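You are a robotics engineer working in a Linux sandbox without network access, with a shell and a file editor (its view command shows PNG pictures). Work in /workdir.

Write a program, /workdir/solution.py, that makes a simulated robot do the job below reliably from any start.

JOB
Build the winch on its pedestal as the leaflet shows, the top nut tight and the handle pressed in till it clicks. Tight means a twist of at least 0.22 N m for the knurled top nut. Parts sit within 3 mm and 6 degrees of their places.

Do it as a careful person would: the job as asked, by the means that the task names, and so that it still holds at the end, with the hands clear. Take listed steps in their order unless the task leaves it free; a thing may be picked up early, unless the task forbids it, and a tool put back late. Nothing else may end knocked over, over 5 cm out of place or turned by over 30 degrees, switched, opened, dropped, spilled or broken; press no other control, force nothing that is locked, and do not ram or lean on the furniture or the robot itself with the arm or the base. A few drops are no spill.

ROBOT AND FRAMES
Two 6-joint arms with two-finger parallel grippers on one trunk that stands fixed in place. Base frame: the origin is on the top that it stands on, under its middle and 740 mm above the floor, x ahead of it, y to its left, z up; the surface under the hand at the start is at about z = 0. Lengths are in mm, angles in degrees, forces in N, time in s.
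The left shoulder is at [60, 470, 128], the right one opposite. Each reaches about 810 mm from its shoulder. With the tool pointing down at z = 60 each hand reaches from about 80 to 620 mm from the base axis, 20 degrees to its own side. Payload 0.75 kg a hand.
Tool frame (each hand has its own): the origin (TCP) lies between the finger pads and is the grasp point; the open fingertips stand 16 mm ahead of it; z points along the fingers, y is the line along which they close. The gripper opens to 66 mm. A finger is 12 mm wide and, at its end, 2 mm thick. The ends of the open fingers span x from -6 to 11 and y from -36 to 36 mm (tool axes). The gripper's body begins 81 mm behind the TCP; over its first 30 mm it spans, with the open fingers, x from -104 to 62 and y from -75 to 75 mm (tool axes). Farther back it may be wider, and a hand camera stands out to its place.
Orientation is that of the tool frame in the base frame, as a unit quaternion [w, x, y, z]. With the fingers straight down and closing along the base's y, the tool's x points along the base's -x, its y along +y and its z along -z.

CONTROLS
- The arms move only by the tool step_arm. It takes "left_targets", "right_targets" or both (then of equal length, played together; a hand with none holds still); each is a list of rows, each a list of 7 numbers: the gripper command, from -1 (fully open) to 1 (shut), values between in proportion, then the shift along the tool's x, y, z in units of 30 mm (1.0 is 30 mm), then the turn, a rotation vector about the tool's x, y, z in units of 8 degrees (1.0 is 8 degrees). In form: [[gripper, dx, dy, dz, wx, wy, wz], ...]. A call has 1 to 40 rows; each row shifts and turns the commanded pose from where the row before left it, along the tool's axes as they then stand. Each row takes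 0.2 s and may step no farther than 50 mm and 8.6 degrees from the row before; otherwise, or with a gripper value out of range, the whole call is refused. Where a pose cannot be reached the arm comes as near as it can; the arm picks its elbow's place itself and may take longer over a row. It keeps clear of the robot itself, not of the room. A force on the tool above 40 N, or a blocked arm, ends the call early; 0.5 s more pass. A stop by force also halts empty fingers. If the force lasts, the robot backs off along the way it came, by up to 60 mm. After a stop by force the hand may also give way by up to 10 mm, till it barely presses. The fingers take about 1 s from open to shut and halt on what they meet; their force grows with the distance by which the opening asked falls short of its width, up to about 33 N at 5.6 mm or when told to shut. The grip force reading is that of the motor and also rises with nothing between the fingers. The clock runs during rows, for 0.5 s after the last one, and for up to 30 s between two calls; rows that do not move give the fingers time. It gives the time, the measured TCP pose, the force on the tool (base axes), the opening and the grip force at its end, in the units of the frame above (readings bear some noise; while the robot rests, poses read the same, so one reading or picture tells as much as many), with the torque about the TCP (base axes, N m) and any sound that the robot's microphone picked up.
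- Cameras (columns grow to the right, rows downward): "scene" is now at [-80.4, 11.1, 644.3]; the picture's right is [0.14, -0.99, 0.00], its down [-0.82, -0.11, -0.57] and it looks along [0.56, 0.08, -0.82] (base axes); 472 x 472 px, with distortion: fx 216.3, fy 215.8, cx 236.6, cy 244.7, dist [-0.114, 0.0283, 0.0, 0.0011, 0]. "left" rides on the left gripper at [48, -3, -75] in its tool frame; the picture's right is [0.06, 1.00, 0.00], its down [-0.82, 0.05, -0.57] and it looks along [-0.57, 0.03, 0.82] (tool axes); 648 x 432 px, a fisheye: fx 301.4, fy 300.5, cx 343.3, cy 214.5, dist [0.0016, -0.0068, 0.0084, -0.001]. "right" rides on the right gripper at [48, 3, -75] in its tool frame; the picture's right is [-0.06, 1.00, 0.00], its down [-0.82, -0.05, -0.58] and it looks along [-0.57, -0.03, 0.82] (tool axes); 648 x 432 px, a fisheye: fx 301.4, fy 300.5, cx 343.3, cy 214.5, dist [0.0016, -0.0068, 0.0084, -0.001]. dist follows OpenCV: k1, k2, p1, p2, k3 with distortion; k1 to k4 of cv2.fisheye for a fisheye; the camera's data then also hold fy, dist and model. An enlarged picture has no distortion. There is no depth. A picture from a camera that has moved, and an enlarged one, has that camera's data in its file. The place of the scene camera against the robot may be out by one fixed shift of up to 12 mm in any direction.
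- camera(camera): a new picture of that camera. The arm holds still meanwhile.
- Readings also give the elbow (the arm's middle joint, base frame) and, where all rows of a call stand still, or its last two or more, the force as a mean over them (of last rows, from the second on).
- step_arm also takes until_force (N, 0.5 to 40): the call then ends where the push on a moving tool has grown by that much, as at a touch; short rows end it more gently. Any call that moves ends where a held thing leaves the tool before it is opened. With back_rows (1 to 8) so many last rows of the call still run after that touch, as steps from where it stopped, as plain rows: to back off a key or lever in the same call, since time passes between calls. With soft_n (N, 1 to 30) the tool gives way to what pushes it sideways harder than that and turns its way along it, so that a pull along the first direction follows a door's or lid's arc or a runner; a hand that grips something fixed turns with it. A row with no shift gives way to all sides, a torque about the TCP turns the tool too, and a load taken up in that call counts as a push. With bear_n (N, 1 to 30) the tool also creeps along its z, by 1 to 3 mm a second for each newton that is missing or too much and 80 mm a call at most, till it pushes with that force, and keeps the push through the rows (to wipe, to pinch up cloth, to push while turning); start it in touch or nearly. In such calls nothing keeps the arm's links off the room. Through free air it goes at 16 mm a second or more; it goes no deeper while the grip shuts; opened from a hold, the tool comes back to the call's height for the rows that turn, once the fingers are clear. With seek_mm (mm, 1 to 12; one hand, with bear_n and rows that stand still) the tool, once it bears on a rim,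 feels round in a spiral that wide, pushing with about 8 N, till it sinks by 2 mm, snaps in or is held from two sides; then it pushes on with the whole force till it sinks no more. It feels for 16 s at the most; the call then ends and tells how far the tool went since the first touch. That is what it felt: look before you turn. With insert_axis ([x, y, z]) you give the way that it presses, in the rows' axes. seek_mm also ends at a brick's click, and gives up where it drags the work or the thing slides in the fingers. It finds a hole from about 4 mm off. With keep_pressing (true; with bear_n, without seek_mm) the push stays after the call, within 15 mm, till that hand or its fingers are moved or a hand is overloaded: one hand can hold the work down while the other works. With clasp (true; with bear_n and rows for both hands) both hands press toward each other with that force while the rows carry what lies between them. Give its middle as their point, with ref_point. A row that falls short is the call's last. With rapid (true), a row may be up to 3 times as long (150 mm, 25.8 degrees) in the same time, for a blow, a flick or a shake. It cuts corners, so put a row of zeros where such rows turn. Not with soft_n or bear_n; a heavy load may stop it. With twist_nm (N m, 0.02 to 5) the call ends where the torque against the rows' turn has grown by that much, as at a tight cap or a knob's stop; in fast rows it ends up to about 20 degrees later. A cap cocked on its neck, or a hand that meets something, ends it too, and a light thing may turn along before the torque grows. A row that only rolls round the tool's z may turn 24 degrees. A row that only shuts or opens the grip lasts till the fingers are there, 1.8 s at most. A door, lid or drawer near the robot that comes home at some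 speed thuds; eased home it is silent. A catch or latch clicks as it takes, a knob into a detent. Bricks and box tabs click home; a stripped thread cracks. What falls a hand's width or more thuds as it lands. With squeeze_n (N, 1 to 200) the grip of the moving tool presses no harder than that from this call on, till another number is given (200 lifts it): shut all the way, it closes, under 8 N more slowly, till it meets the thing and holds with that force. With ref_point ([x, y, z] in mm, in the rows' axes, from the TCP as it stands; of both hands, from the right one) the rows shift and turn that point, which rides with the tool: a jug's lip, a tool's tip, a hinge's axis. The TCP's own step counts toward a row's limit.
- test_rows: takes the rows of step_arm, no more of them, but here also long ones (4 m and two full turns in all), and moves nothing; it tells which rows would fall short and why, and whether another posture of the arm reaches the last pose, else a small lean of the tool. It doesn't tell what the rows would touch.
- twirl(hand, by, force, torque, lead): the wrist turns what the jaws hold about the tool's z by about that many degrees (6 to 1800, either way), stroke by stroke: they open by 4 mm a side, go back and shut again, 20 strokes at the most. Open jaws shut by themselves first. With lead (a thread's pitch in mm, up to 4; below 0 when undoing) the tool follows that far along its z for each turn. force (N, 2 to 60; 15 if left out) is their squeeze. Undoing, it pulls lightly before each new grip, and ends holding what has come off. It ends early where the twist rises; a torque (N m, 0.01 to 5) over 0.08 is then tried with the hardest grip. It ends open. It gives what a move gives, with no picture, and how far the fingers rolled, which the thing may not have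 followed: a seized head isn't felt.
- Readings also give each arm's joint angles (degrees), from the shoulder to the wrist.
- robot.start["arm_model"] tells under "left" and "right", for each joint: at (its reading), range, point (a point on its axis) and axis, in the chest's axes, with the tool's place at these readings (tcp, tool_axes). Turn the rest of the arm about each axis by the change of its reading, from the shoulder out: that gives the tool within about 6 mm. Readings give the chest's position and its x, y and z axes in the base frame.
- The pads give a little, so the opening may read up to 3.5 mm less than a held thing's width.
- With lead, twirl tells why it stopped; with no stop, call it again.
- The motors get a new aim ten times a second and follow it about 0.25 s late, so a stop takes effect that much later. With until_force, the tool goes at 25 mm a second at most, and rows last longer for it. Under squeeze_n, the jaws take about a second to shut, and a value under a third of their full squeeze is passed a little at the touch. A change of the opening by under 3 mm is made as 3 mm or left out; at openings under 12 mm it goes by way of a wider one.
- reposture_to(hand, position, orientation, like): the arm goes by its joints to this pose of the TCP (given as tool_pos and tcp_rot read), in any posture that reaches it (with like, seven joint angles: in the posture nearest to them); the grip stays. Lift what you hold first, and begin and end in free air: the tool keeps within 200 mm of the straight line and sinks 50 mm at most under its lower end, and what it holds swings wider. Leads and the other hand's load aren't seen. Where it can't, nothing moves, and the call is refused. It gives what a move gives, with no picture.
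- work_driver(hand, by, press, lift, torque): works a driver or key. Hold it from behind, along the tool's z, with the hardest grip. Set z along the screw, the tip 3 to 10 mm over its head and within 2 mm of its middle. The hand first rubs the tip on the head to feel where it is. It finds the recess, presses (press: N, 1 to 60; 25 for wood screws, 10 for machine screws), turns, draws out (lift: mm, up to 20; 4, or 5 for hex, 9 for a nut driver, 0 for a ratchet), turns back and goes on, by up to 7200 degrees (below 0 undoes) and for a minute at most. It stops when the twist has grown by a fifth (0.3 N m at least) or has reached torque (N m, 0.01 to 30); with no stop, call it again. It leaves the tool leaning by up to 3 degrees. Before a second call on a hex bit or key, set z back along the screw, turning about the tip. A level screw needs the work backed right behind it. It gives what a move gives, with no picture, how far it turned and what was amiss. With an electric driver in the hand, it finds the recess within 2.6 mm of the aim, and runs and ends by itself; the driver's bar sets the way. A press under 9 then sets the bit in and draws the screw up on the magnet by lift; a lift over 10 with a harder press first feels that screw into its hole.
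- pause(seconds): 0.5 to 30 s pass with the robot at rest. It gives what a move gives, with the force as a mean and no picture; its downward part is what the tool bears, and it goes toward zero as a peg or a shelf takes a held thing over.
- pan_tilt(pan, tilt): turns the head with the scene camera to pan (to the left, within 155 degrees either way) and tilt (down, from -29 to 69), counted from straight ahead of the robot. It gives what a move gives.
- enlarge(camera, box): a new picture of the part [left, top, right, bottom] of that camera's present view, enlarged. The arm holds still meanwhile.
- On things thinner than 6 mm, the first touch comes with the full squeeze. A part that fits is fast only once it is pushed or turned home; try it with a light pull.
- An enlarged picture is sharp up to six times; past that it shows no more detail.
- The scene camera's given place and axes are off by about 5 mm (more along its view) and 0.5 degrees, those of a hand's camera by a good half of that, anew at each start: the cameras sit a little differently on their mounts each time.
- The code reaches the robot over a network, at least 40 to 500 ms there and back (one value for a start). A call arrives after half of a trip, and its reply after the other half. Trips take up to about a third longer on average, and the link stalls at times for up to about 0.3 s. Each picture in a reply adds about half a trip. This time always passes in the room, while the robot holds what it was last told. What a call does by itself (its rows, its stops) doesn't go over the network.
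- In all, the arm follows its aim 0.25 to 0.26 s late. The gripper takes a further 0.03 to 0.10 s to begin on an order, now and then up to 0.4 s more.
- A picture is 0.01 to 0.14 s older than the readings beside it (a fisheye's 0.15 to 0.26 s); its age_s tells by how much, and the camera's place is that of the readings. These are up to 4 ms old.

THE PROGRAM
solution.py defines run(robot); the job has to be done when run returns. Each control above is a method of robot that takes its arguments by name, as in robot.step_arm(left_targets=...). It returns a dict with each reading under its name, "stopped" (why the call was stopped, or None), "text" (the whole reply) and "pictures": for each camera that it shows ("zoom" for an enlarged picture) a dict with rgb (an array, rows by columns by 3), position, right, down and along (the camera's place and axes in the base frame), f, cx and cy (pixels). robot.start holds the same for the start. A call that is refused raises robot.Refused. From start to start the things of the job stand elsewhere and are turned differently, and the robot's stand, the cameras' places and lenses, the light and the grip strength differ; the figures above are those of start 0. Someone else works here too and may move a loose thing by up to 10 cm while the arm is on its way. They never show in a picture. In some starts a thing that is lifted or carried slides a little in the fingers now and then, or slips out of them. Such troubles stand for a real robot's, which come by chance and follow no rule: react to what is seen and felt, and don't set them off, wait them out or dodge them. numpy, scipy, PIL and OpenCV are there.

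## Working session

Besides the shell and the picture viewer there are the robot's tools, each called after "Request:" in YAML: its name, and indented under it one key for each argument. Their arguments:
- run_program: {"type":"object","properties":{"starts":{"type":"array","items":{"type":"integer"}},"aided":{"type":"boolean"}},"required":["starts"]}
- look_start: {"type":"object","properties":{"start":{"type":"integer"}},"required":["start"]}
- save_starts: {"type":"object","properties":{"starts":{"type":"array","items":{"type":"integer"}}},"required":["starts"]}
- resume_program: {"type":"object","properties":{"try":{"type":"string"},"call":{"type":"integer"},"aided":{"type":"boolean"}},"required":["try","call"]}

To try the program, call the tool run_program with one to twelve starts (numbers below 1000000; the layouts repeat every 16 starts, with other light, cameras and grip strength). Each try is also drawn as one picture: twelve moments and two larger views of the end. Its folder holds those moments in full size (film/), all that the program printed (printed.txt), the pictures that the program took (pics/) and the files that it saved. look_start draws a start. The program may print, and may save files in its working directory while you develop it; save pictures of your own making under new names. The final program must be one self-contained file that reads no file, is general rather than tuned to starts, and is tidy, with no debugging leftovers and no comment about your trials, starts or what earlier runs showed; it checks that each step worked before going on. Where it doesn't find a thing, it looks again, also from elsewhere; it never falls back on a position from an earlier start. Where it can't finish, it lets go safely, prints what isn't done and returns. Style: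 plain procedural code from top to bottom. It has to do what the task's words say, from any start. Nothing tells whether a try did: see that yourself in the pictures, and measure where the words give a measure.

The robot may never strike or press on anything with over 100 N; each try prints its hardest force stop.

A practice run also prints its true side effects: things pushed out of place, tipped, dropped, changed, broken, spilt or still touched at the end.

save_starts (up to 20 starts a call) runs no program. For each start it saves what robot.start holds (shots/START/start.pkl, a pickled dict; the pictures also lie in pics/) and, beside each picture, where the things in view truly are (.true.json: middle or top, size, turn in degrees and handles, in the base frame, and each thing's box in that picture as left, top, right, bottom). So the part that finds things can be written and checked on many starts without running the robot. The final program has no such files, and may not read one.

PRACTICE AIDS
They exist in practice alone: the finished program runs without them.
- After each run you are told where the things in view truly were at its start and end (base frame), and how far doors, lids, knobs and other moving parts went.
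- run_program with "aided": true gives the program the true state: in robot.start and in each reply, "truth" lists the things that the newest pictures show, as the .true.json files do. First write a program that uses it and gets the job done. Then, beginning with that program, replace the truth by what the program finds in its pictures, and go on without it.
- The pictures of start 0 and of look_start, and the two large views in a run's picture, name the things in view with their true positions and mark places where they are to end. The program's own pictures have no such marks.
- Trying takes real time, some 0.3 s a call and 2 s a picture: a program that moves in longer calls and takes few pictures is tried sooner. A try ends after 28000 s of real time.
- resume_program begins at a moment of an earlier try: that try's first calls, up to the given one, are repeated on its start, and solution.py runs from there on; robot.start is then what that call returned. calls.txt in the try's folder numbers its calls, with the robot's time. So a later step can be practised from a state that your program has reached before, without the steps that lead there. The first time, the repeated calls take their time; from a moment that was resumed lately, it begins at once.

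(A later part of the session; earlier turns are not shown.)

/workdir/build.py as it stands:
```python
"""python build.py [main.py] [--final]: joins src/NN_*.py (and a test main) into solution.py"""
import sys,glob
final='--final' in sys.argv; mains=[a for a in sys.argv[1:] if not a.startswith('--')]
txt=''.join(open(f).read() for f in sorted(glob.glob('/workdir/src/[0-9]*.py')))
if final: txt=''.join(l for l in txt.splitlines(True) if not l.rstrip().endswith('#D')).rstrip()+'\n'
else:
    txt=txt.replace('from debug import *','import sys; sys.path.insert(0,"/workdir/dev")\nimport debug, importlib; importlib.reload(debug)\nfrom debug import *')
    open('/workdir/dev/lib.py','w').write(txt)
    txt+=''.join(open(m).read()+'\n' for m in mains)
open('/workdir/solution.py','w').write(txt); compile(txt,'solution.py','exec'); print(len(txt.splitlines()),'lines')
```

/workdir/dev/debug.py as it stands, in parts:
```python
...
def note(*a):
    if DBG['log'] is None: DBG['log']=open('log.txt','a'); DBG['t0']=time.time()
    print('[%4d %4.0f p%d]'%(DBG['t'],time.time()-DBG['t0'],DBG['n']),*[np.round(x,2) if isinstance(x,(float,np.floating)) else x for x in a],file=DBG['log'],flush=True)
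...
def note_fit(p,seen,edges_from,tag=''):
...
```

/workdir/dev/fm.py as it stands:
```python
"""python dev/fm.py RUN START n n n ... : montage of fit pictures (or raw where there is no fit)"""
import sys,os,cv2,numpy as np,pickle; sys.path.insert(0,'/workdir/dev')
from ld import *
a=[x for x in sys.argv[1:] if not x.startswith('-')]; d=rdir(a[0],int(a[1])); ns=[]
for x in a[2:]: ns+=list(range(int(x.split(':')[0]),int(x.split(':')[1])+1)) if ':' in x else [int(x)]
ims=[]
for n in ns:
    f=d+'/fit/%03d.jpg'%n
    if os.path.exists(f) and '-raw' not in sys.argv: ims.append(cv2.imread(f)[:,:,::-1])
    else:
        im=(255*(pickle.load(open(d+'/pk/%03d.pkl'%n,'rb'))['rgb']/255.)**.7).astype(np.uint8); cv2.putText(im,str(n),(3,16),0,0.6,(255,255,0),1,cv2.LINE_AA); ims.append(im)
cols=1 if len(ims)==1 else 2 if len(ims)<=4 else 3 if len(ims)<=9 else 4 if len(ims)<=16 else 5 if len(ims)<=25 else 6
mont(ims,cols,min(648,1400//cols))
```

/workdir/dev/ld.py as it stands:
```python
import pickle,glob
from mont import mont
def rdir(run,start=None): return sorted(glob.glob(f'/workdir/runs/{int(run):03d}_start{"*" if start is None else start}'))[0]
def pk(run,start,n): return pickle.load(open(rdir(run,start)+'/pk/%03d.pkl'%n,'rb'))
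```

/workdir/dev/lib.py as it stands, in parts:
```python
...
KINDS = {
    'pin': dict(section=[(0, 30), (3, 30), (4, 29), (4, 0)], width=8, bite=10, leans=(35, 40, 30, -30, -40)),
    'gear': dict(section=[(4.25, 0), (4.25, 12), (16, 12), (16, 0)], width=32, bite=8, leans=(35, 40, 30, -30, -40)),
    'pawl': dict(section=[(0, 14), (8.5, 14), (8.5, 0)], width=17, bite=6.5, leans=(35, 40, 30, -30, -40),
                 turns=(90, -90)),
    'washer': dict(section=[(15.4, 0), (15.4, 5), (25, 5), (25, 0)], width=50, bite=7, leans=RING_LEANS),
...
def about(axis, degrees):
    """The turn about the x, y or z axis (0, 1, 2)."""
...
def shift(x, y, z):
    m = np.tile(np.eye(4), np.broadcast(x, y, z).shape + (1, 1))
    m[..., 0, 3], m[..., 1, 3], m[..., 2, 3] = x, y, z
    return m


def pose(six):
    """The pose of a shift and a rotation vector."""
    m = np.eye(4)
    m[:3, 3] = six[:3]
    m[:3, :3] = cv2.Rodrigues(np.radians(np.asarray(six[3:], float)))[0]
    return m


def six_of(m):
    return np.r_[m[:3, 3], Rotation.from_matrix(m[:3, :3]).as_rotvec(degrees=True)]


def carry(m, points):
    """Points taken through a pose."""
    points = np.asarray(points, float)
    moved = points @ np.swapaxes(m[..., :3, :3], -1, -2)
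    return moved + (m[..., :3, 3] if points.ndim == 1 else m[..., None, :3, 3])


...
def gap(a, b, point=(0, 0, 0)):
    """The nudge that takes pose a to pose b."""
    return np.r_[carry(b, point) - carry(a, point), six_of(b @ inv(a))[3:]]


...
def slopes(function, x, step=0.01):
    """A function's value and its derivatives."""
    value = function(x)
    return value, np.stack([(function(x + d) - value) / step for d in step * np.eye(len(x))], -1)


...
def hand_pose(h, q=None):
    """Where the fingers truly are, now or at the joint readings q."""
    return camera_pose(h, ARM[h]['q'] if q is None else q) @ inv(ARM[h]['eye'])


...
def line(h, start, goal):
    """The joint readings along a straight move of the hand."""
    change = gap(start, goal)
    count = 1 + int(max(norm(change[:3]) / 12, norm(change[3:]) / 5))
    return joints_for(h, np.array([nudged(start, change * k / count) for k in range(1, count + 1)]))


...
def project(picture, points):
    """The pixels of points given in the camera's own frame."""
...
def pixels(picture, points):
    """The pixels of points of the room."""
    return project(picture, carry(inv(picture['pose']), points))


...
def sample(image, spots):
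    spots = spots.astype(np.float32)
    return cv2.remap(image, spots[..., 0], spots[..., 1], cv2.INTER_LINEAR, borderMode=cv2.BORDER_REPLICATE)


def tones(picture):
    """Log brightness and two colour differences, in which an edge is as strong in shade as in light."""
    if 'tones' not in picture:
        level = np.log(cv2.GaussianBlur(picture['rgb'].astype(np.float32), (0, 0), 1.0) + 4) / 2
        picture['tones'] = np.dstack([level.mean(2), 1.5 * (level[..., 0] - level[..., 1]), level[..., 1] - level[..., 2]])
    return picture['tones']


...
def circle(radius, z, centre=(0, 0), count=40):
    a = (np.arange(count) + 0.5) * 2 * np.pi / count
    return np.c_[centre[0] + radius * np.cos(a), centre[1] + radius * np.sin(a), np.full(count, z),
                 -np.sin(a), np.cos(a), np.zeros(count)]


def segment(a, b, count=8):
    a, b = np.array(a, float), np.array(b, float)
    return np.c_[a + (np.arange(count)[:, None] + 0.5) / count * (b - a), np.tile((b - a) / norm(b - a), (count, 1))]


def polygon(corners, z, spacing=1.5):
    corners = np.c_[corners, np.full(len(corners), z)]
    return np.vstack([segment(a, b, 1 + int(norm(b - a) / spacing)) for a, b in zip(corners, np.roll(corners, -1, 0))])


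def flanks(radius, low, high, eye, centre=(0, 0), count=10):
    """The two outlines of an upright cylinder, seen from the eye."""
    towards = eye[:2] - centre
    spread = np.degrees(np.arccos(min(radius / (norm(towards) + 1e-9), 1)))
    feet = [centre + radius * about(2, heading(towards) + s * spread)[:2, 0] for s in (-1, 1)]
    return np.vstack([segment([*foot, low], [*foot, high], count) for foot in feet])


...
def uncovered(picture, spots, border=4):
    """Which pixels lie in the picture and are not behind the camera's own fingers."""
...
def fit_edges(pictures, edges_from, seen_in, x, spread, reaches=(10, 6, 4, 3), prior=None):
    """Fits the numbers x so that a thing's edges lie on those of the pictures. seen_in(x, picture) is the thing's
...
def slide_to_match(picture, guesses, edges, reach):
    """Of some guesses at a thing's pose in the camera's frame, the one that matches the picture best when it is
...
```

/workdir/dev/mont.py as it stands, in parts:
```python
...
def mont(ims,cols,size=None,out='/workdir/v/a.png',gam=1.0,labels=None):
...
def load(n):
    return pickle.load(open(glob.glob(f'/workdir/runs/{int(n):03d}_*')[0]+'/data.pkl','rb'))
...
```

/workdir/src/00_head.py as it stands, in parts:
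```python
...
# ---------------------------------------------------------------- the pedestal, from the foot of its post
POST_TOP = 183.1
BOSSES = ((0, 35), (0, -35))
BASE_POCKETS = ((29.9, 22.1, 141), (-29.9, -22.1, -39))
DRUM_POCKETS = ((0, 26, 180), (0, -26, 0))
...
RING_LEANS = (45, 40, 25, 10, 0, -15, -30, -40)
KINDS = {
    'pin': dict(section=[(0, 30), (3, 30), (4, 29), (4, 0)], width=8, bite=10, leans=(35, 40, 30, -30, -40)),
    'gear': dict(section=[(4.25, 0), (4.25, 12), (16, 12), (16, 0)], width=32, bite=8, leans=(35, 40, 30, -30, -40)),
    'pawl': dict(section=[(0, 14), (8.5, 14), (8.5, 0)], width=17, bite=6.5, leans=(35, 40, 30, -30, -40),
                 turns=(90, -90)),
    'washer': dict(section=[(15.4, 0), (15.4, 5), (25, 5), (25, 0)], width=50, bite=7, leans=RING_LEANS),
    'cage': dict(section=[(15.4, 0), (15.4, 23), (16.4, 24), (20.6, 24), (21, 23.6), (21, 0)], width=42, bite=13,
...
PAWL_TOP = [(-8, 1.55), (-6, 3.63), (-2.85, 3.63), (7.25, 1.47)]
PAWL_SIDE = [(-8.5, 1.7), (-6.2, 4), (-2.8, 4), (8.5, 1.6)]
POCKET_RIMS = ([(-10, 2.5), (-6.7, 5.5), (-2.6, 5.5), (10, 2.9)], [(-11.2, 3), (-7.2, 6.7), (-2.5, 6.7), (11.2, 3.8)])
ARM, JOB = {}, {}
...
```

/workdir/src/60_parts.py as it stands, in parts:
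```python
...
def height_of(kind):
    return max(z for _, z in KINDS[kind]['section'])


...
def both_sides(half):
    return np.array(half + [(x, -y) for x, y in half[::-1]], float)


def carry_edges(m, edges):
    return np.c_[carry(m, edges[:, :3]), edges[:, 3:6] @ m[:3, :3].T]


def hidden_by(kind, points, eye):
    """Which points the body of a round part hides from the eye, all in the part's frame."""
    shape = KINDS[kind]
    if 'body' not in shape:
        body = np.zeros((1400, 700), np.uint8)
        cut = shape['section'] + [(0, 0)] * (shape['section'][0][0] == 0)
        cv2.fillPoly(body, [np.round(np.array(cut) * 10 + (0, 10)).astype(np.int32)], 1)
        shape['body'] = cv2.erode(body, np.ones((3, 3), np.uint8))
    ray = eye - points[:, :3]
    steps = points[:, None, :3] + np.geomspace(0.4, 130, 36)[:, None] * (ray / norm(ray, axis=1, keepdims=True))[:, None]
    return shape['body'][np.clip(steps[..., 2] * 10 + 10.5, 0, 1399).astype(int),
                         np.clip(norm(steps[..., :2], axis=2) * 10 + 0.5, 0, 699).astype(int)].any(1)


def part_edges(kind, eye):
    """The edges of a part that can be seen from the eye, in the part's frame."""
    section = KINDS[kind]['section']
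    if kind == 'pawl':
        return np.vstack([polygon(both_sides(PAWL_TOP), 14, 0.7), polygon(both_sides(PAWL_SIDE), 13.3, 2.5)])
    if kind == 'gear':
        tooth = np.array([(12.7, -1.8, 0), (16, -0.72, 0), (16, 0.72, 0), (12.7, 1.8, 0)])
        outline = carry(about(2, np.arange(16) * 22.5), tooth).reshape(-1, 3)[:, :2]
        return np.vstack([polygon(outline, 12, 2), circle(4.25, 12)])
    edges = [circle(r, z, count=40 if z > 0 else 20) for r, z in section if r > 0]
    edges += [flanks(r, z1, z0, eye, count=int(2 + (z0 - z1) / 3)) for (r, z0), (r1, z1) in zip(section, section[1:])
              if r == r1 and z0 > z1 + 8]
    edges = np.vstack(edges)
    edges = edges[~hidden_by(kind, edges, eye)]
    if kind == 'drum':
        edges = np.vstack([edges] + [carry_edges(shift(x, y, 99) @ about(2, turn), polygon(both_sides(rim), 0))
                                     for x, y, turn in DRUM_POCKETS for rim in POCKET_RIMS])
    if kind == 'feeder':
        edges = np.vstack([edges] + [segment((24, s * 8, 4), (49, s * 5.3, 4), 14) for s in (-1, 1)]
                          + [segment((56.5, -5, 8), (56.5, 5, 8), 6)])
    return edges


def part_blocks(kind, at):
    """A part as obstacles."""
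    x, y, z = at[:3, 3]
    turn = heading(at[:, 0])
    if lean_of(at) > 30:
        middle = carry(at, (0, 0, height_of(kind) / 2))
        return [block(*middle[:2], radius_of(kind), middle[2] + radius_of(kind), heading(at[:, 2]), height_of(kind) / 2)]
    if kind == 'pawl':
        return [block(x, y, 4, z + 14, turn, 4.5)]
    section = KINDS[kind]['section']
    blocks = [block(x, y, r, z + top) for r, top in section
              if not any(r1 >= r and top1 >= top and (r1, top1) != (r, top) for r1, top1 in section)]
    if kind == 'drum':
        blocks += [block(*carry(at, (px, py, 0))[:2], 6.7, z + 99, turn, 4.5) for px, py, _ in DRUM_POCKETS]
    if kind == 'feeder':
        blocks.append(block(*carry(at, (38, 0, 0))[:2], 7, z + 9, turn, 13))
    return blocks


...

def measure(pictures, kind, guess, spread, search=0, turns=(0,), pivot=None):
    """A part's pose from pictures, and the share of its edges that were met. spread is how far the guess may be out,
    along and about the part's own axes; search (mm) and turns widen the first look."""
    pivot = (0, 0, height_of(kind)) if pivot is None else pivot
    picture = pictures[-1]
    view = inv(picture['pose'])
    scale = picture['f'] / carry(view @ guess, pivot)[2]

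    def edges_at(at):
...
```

View /workdir/v/a.png

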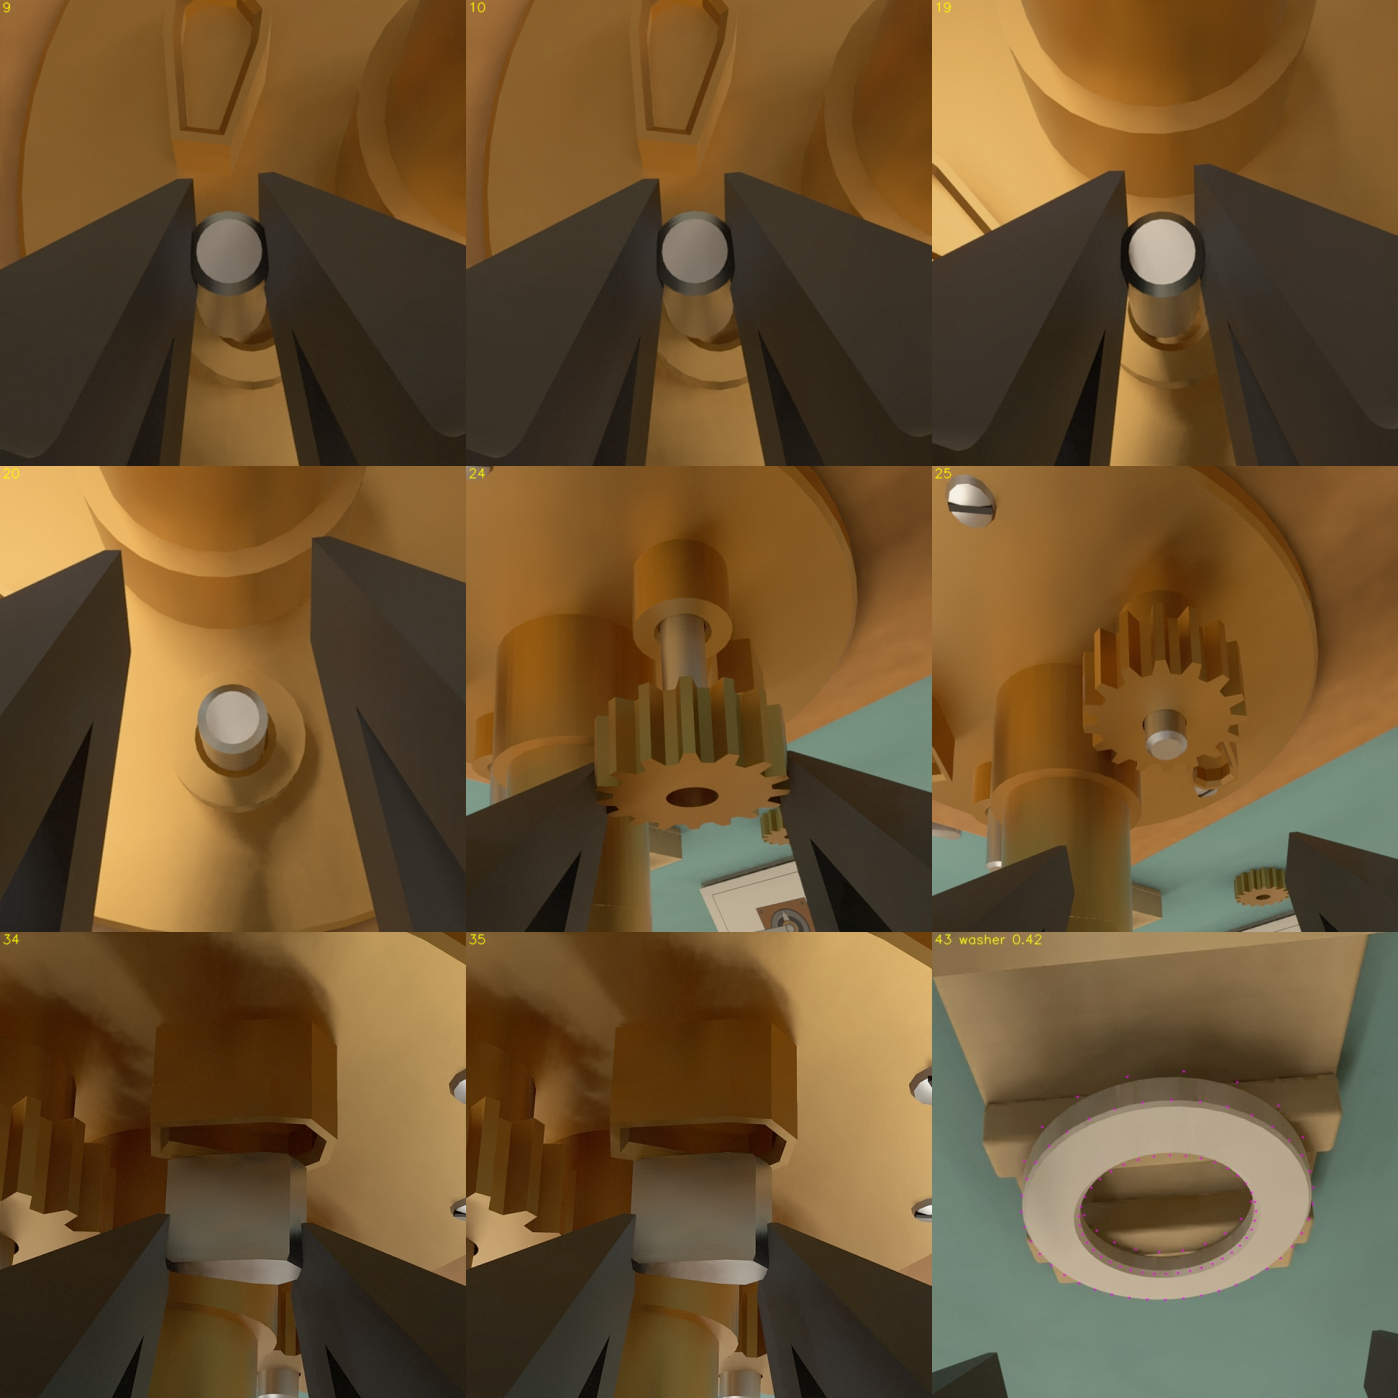

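View /workdir/v/leaf.png

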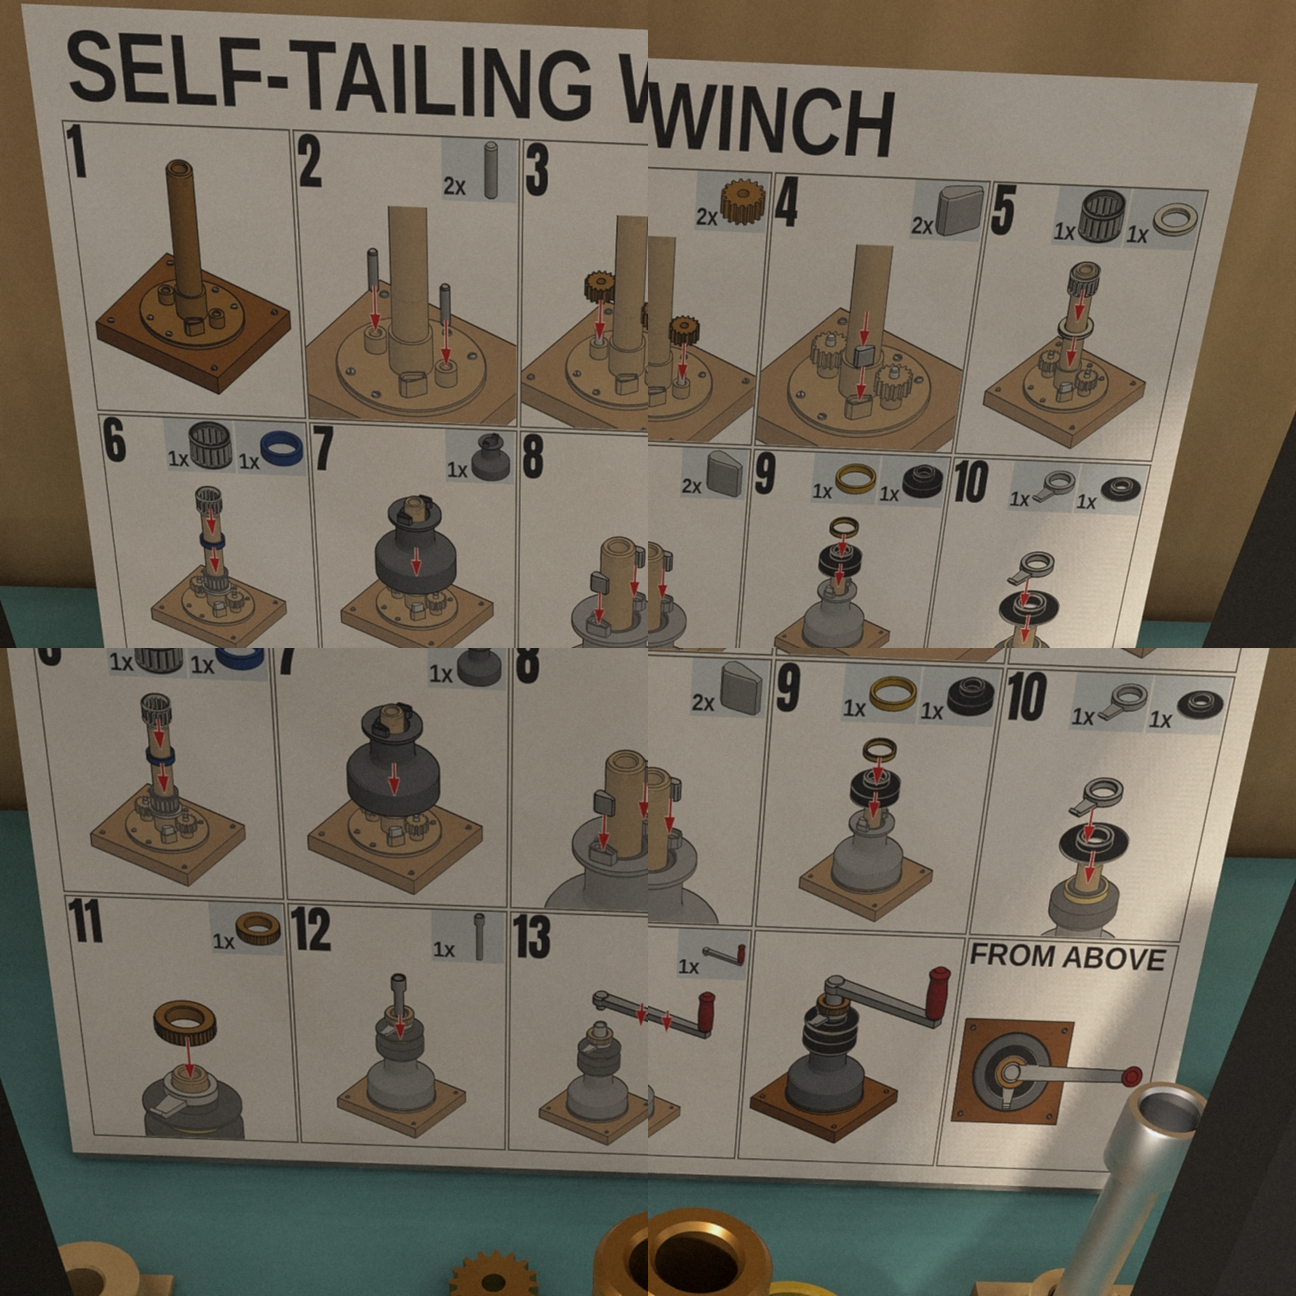

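```bash
cd /workdir
cat > dev/sect.py <<'E'
"""(r,z) map of circular edges of a round thing at pose `at`, from pictures"""
import sys; sys.path.insert(0,'/workdir/dev')
from lib import *
import lib
def rzmap(pics,at,rr,zr,ppm=20,n=90,section=None,arc=None):
    r=np.arange(rr[0],rr[1],1/ppm); z=np.arange(zr[1],zr[0],-1/ppm); acc=np.zeros((len(z),len(r))); cnt=acc+1e-6
    R,Z=np.meshgrid(r,z)
    for p in pics:
        T=tones(p); gx=cv2.Sobel(T,-1,1,0)/8; gy=cv2.Sobel(T,-1,0,1)/8; S=inv(p['pose'])@at
        for a in np.arange(n)*2*np.pi/n:
            P=np.stack([R*np.cos(a),R*np.sin(a),Z],-1); u=project(p,P@S[:3,:3].T+S[:3,3]); c=P[len(z)//2,len(r)//2]
            t=project(p,carry(S,c+0.1*np.array([-np.sin(a),np.cos(a),0])))-project(p,carry(S,c)); t/=norm(t)
            g=norm(sample(gx,u)*-t[1]+sample(gy,u)*t[0],axis=2); ok=(u>3).all(-1)&(u<p['rgb'].shape[0]-3).all(-1)
            acc+=ok*g/(g+0.02); cnt=cnt+ok
    m=acc/cnt; m=np.clip((m-np.percentile(m,20))/(m.max()-np.percentile(m,20)),0,1)
    im=cv2.applyColorMap((255*m).astype(np.uint8),cv2.COLORMAP_INFERNO)[:,:,::-1].copy(); ov=im.copy()
    step=1 if ppm>=15 else 5
    for x in np.arange(np.ceil(rr[0]/step)*step,rr[1],step):
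        u=int(round((x-rr[0])*ppm)); cv2.line(ov,(u,0),(u,im.shape[0]),(0,255,255),1)
        if x%(2*step)==0: cv2.putText(im,'%g'%x,(u+2,im.shape[0]-4),0,0.4,(255,255,255),1,cv2.LINE_AA); cv2.putText(ov,'%g'%x,(u+2,im.shape[0]-4),0,0.4,(255,255,255),1,cv2.LINE_AA)
    for y in np.arange(np.ceil(zr[0]/step)*step,zr[1],step):
        v=int(round((zr[1]-y)*ppm)); cv2.line(ov,(0,v),(im.shape[1],v),(0,255,255),1)
        if y%(2*step)==0: cv2.putText(im,'%g'%y,(2,v-2),0,0.4,(255,255,255),1,cv2.LINE_AA); cv2.putText(ov,'%g'%y,(2,v-2),0,0.4,(255,255,255),1,cv2.LINE_AA)
    im=cv2.addWeighted(im,0.85,ov,0.15,0)
    if section: cv2.polylines(im,[np.array([((a-rr[0])*ppm,(zr[1]-b)*ppm) for a,b in section]).astype(np.int32)],False,(0,255,0),1)
    return im
E
cat > /tmp/s1.py <<'E'
import sys; sys.path.insert(0,'/workdir/dev')
from sect import *; from ld import *
ps=[pk(14,2,n) for n in (42,43)]
ims=[rzmap([p],shift(445+d[0],-354+d[1],12),(12,28),(-3,9),40,section=KINDS['washer']['section']) for p,d in zip(ps,[(0.9,-0.25),(0.7,-0.45)])]
mont(ims+[p['rgb'] for p in ps],2)
E
python /tmp/s1.py
```

```text
(no output)
```

View /workdir/v/a.png

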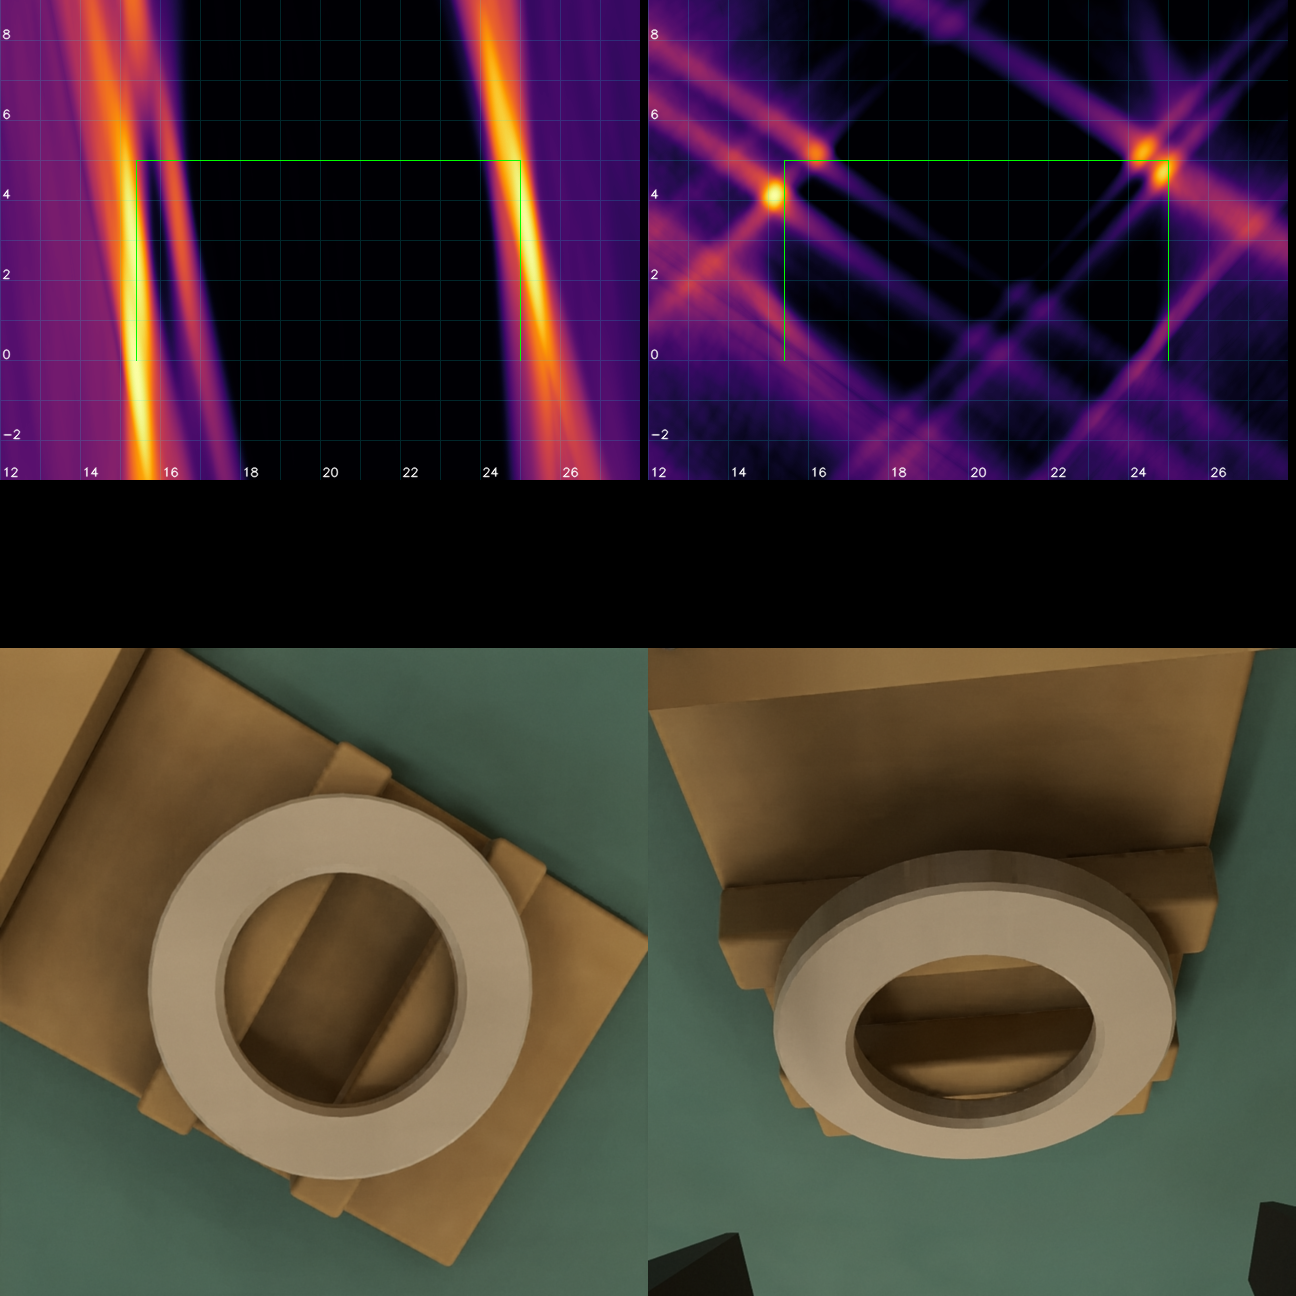

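```bash
cd /workdir && python - <<'E'
s=open('src/00_head.py').read()
s=s.replace("section=[(15.4, 0), (15.4, 5), (25, 5), (25, 0)]","section=[(15.2, 1), (15.2, 4), (16.2, 5), (24.4, 5), (24.9, 4.5), (24.9, 0.5)]")
s=s.replace("KINDS = {\n","""KINDS = {
    'pedestal': dict(section=[(0, 120), (8.39, 120), (8.39, 181.6), (9.65, POST_TOP), (13.73, POST_TOP), (14.95, 181.6),
                              (14.95, 50), (18, 50), (18, 25), (61.9, 25), (61.9, 20)]),
""")
open('src/00_head.py','w').write(s)
s=open('src/60_parts.py').read()
a=s.index('def hidden_by'); b=s.index('def part_blocks')
s=s[:a]+'''def hidden_by(kind, points, eye):
    """Which points the body of a part hides from the eye, all in the part's frame."""
    shape = KINDS[kind]
    if 'body' not in shape:
        body = np.zeros((2000, 700), np.uint8)
        cut = shape['section'] + [(0, 0)] * (shape['section'][0][0] == 0)
        cv2.fillPoly(body, [np.round(np.array(cut) * 10 + (0, 10)).astype(np.int32)], 1)
        shape['body'] = cv2.erode(body, np.ones((3, 3), np.uint8))
    ray = eye - points[:, :3]
    nearby = np.geomspace(0.4, 130, 30) / norm(ray, axis=1, keepdims=True)
    crossing = (np.linspace(0.5, height_of(kind) - 0.5, 12) - points[:, 2:3]) / (ray[:, 2:] + 1e-9)
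    steps = points[:, None, :3] + np.clip(np.hstack([nearby, crossing]), nearby[:, :1], 1)[..., None] * ray[:, None]
    return shape['body'][np.clip(steps[..., 2] * 10 + 10.5, 0, 1999).astype(int),
                         np.clip(norm(steps[..., :2], axis=2) * 10 + 0.5, 0, 699).astype(int)].any(1)


def pocket_edges(pockets, z):
    return [carry_edges(shift(x, y, z) @ about(2, turn), polygon(both_sides(rim), 0))
            for x, y, turn in pockets for rim in POCKET_RIMS]


def part_edges(kind, eye):
    """The edges of a part that can be seen from the eye, in the part's frame."""
    section = KINDS[kind]['section']
    if kind == 'pawl':
        return np.vstack([polygon(both_sides(PAWL_TOP), 14, 0.7), polygon(both_sides(PAWL_SIDE), 13.3, 2.5)])
    if kind == 'gear':
        tooth = np.array([(12.7, -1.8, 0), (16, -0.72, 0), (16, 0.72, 0), (12.7, 1.8, 0)])
        outline = carry(about(2, np.arange(16) * 22.5), tooth).reshape(-1, 3)[:, :2]
        return np.vstack([polygon(outline, 12, 2), circle(4.25, 12)])
    edges = [circle(r, z, count=int(max(40, 1.5 * r)) if z > 1 else 20) for r, z in section if r > 0]
    edges += [flanks(r, z1, z0, eye, count=int(2 + (z0 - z1) / 3)) for (r, z0), (r1, z1) in zip(section, section[1:])
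              if r == r1 and z0 > z1 + 8]
    if kind == 'pedestal':
        edges += pocket_edges(BASE_POCKETS, POCKET_TOP) + [circle(r, BOSS_TOP, boss, 30) for boss in BOSSES for r in (9, 5.14)]
        edges += [circle(3.45, 25, 52 * about(2, a)[:2, 0], 20) for a in (0, -40, 140, 180)]
    if kind == 'drum':
        edges += pocket_edges(DRUM_POCKETS, 99)
    if kind == 'feeder':
        edges += [segment((24, s * 8, 4), (49, s * 5.3, 4), 14) for s in (-1, 1)] + [segment((56.5, -5, 8), (56.5, 5, 8), 6)]
    edges = np.vstack(edges)
    return edges[~hidden_by(kind, edges, eye)]


def visible_edges(thing, at, eye):
    """Those edges of a thing at this pose that no other part hides; the eye is in the thing's frame."""
    edges = part_edges(thing['kind'], eye)
    for other in [JOB['base']] + JOB['things']:
        if other is not thing:
            place = inv(pose_of(other)) @ at
            if len(edges) and norm(place[:2, 3]) < 200:
                edges = edges[~hidden_by(other['kind'], carry(place, edges[:, :3]), carry(place, eye))]
    return edges


def pose_of(thing):
    return hand_pose(thing['hand']) @ ARM[thing['hand']]['holds'] if thing['state'] == 'held' else thing['pose']


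'''+s[b:]
a=s.index('def measure(')
s=s[:a]+'''def measure(pictures, thing, spread, search=0, turns=(0,), pivot=None):
    """A thing's pose from pictures, and the share of its edges that were met. spread is how far it may be from where
    it is thought to be, along and about its own axes; search (mm) and turns widen the first look."""
    pivot = (0, 0, height_of(thing['kind'])) if pivot is None else pivot
    picture, spread = pictures[-1], np.array(spread, float)
    start = guess = pose_of(thing)
    view = inv(picture['pose'])

    def changed(x):
        return start @ shift(*pivot) @ pose(x) @ shift(*-np.array(pivot))
    if search:
        guesses = [guess @ about(2, turn) for turn in turns]
        edges = visible_edges(thing, guess, carry(inv(guess), picture['pose'][:3, 3]))
        edges = edges[uncovered(picture, pixels(picture, carry(guess, edges[:, :3])))] if len(turns) == 1 else edges
        if len(edges) < 20:
            return guess, 0
        reach = search * picture['f'] / carry(view @ guess, pivot)[2]
        index, slide, _ = slide_to_match(picture, [view @ g for g in guesses], edges, reach)
        start = guesses[index]
        effect = slopes(lambda x: pixels(picture, carry(changed(np.r_[x, 0, 0, 0]), pivot)), np.zeros(3))[1] * spread[:3]
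        start = changed(np.r_[spread[:3] * (np.linalg.pinv(effect) @ slide), 0, 0, 0])
    x, share, count, told = fit_edges(pictures, lambda eye, _: visible_edges(thing, start, eye),
                                      lambda x, p: inv(p['pose']) @ changed(x), np.zeros(6), spread / 4, (9, 6, 4, 3, 3))
    for p in pictures: note_fit(p, inv(p['pose']) @ changed(x), lambda eye, _: visible_edges(thing, start, eye), '%s %.2f' % (thing['kind'], share))  #D
    note('measure', thing['kind'], gap(guess, changed(x), pivot), share, count)  #D
    return changed(x), share * (count >= 20)


'''
open('src/60_parts.py','w').write(s)
s=open('src/00_head.py').read()
s=s.replace("POST_TOP = 183.1\n","POST_TOP, BOSS_TOP, POCKET_TOP = 183.1, 37.3, 38\n")
open('src/00_head.py','w').write(s)
E
python build.py t/aid.py t/m2.py && cat > /tmp/s2.py <<'E'
import sys,os; sys.path.insert(0,'/workdir/dev'); os.makedirs('/tmp/fk',exist_ok=True); os.chdir('/tmp/fk'); os.system('rm -rf fit log.txt')
from sect import *; from ld import *
ims=[];R=[]
for n,st,piv in ((9,0,(0,35,37)),(15,1,(0,35,37)),(19,1,(0,-35,37)),(20,2,(0,-35,37)),(24,2,(0,35,37)),(25,3,(0,35,37)),(29,3,(0,-35,37)),(34,4,(30,22,38)),(36,5,(30,22,38)),(39,5,(-30,-22,38)),(40,5,(-30,-22,38)),(41,6,(-30,-22,38))):
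    A,J,_=pickle.load(open(rdir(14,2)+'/state%d.pkl'%st,'rb')); JOB.update(J); ARM.update(A)
    JOB['base']=dict(kind='pedestal',pose=JOB['pedestal'],state='built')
    p=pk(14,2,n); at,share=measure([p],JOB['base'],[3,3,2,.5,.5,.5],4,pivot=piv); print(n,gap(JOB['pedestal'],at,piv),share)
    ims.append(p['drawn'][:,:,::-1]); R.append((p,at))
pickle.dump(R,open('/tmp/R.pkl','wb'))
mont(ims,4,350)
E
python /tmp/s2.py
```

```text
1358 lines
9 [-0.73 -0.87 -0.55  0.01  0.01 -0.04] 0.5748031496062992
15 [-0.21 -0.48 -1.16  0.02  0.04 -0.32] 0.6984126984126984
19 [ 0.1   0.23  0.47 -0.01  0.02 -0.01] 0.6435643564356436
20 [ 0.22  0.24  0.87 -0.02  0.   -0.05] 0.5794392523364486
24 [ 0.09 -0.48 -1.35  0.09  0.08 -0.01] 0.5242718446601942
25 [-0.02 -0.13 -1.34 -0.04  0.05  0.01] 0.5458015267175572
29 [ 0.32  0.42 -0.08 -0.01 -0.06  0.05] 0.49814126394052044
34 [-0.85  1.28 -0.81 -0.06  0.02 -0.01] 0.44594594594594594
36 [-0.86  0.03 -1.25  0.08 -0.02  0.12] 0.5756097560975609
39 [ 0.16  0.43 -0.35 -0.04  0.02 -0.07] 0.44594594594594594
40 [ 0.47  0.12 -0.24  0.05  0.03 -0.06] 0.5555555555555556
41 [ 0.36 -0.27 -0.41  0.    0.   -0.07] 0.6581196581196581
```

View /workdir/v/a.png

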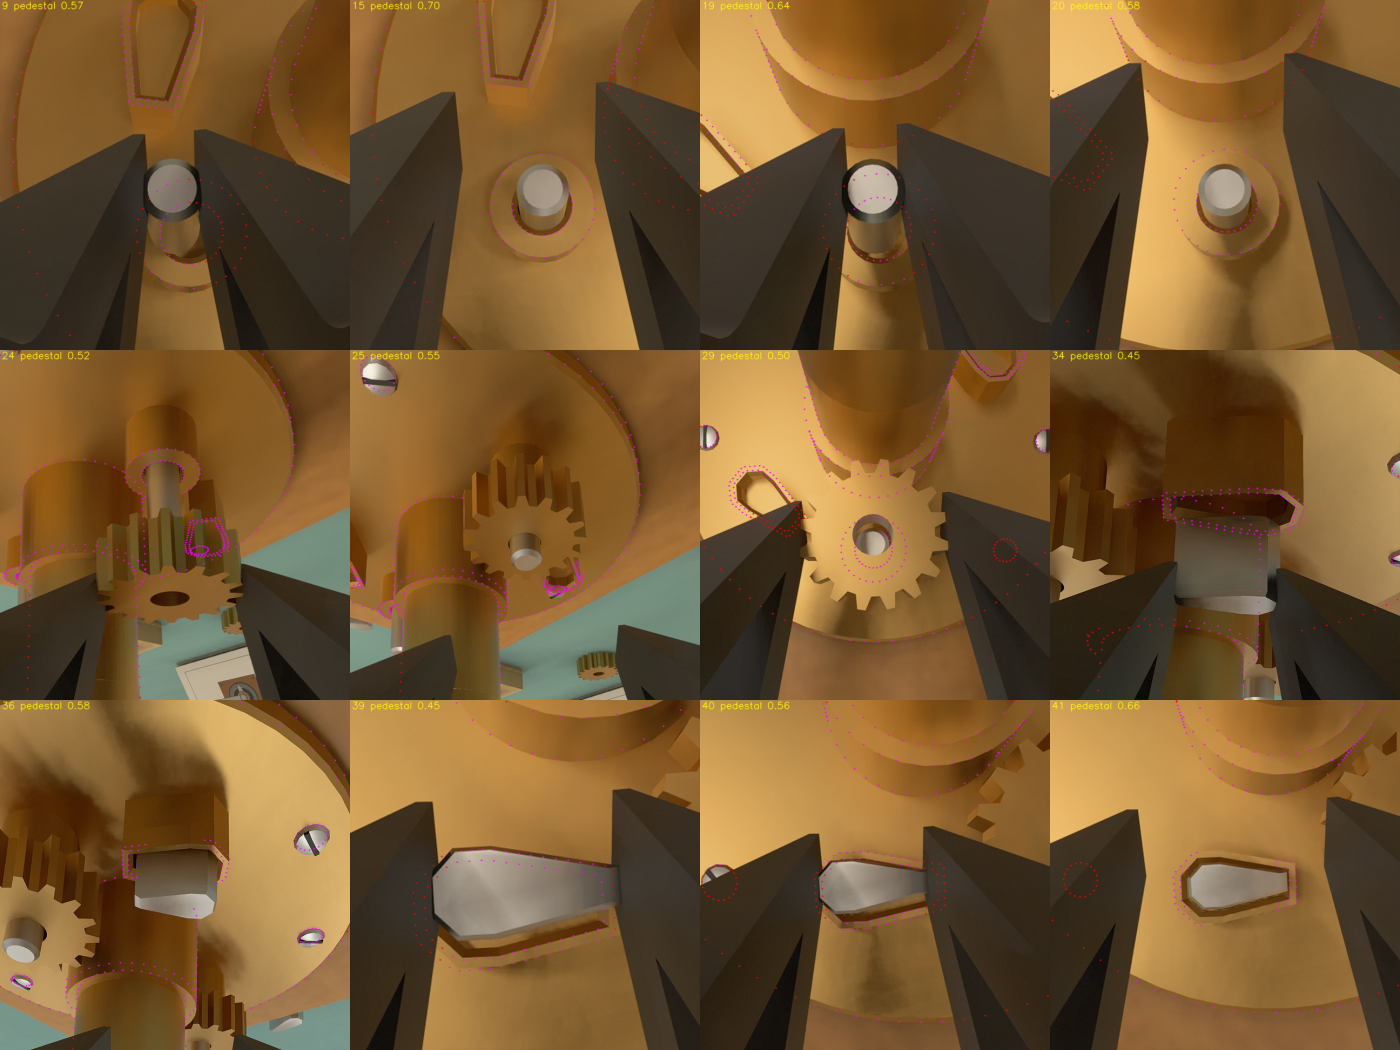

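```bash
cd /workdir && python dev/fm.py 14 2 7 8 18 33
```

```text
(no output)
```

View /workdir/v/a.png

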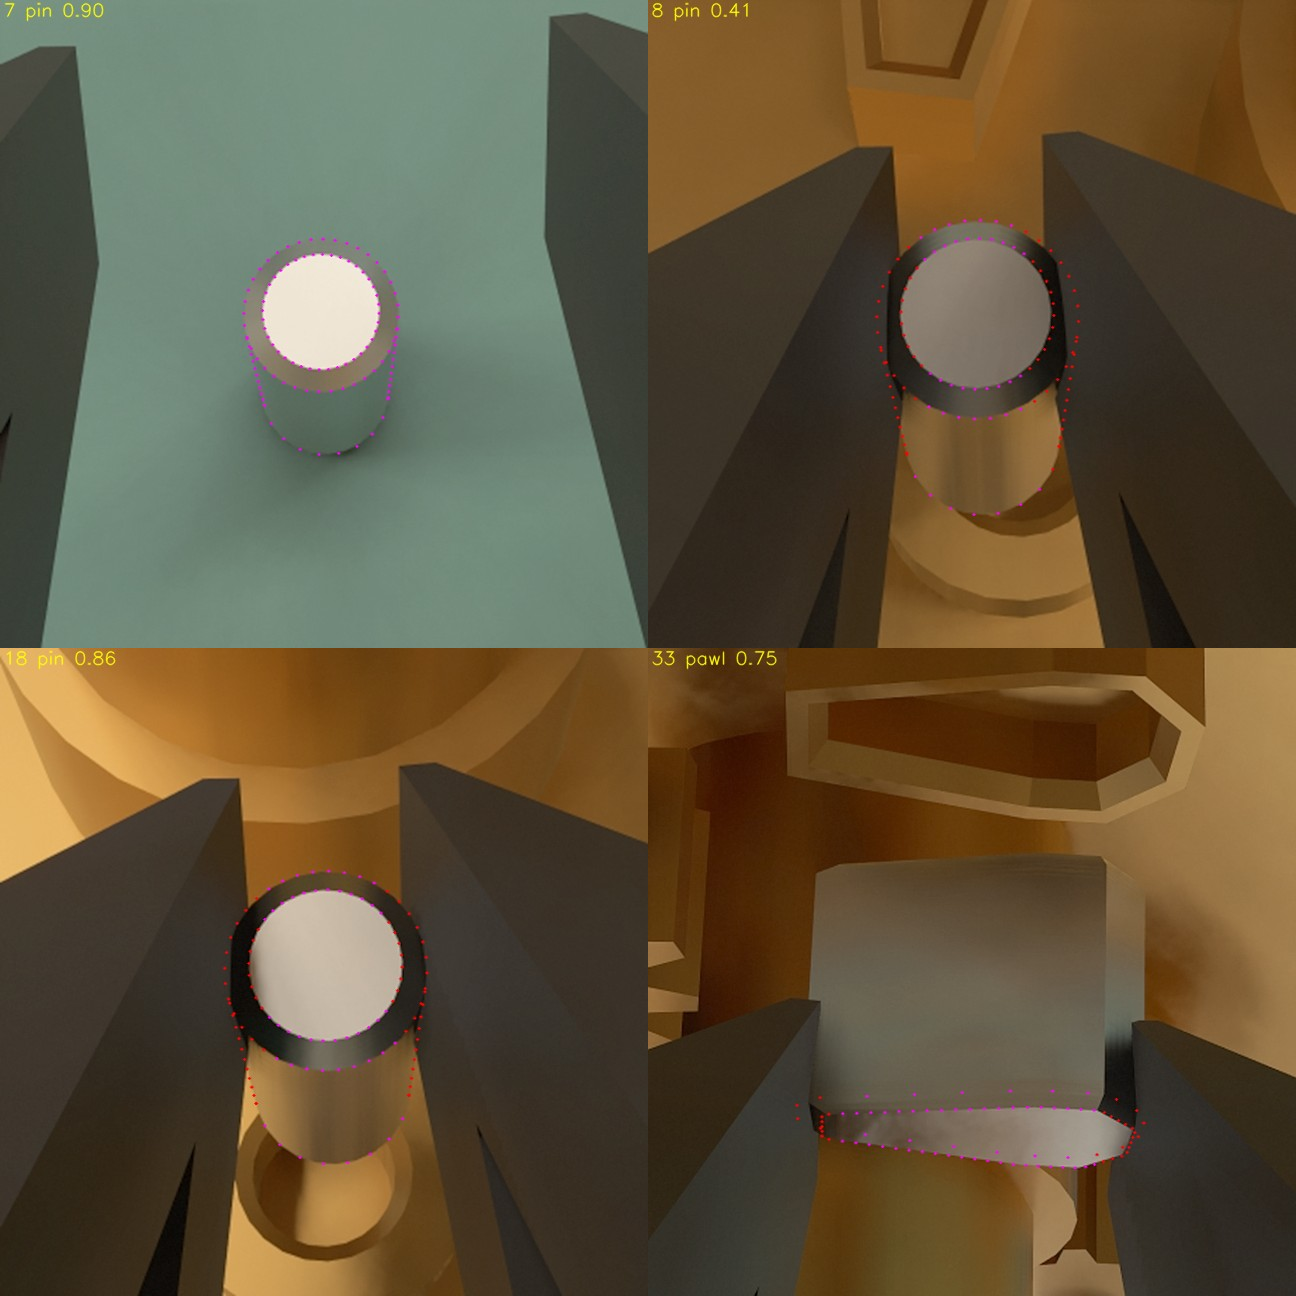

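```bash
cd /workdir && cat > /tmp/s3.py <<'E'
import sys,os; sys.path.insert(0,'/workdir/dev'); os.makedirs('/tmp/fk',exist_ok=True); os.chdir('/tmp/fk'); os.system('rm -rf fit log.txt')
from sect import *; from ld import *
A,J,_=pickle.load(open(rdir(14,2)+'/state0.pkl','rb')); JOB.update(J); ARM.update(A)
JOB['base']=dict(kind='pedestal',pose=JOB['pedestal'],state='built'); ims=[]
for n in (9,10,11,14):
    p=pk(14,2,n); t=dict(kind='pin',pose=shift(330,-15,39.6),state='loose')
    at,share=measure([p],t,[3,3,2,3,3,.01],4); t['pose']=at; JOB['things']=[t]
    at2,s2=measure([p],JOB['base'],[3,3,2,.5,.5,.5],4,pivot=(0,35,37)); print(n,six_of(at),share,carry(at2,(0,35,37.3)),s2)
    ims.append(p['drawn'][:,:,::-1])
mont(ims,2)
E
python /tmp/s3.py
```

```text
9 [331.   -13.7   39.05   0.02  -0.07   0.  ] 0.9743589743589743 [329.28 -15.87  36.74] 0.6140350877192983
10 [330.86 -13.94  39.01  -0.58   0.32   0.  ] 0.9736842105263158 [329.24 -16.04  36.62] 0.5964912280701754
11 [332.73 -13.98  39.33   0.12   0.13   0.  ] 1.0 [329.52 -16.03  36.62] 0.5619834710743802
14 [329.23 -13.77  39.46   0.19   0.63  -0.  ] 0.65625 [329.38 -15.98  36.69] 0.6261682242990654
```

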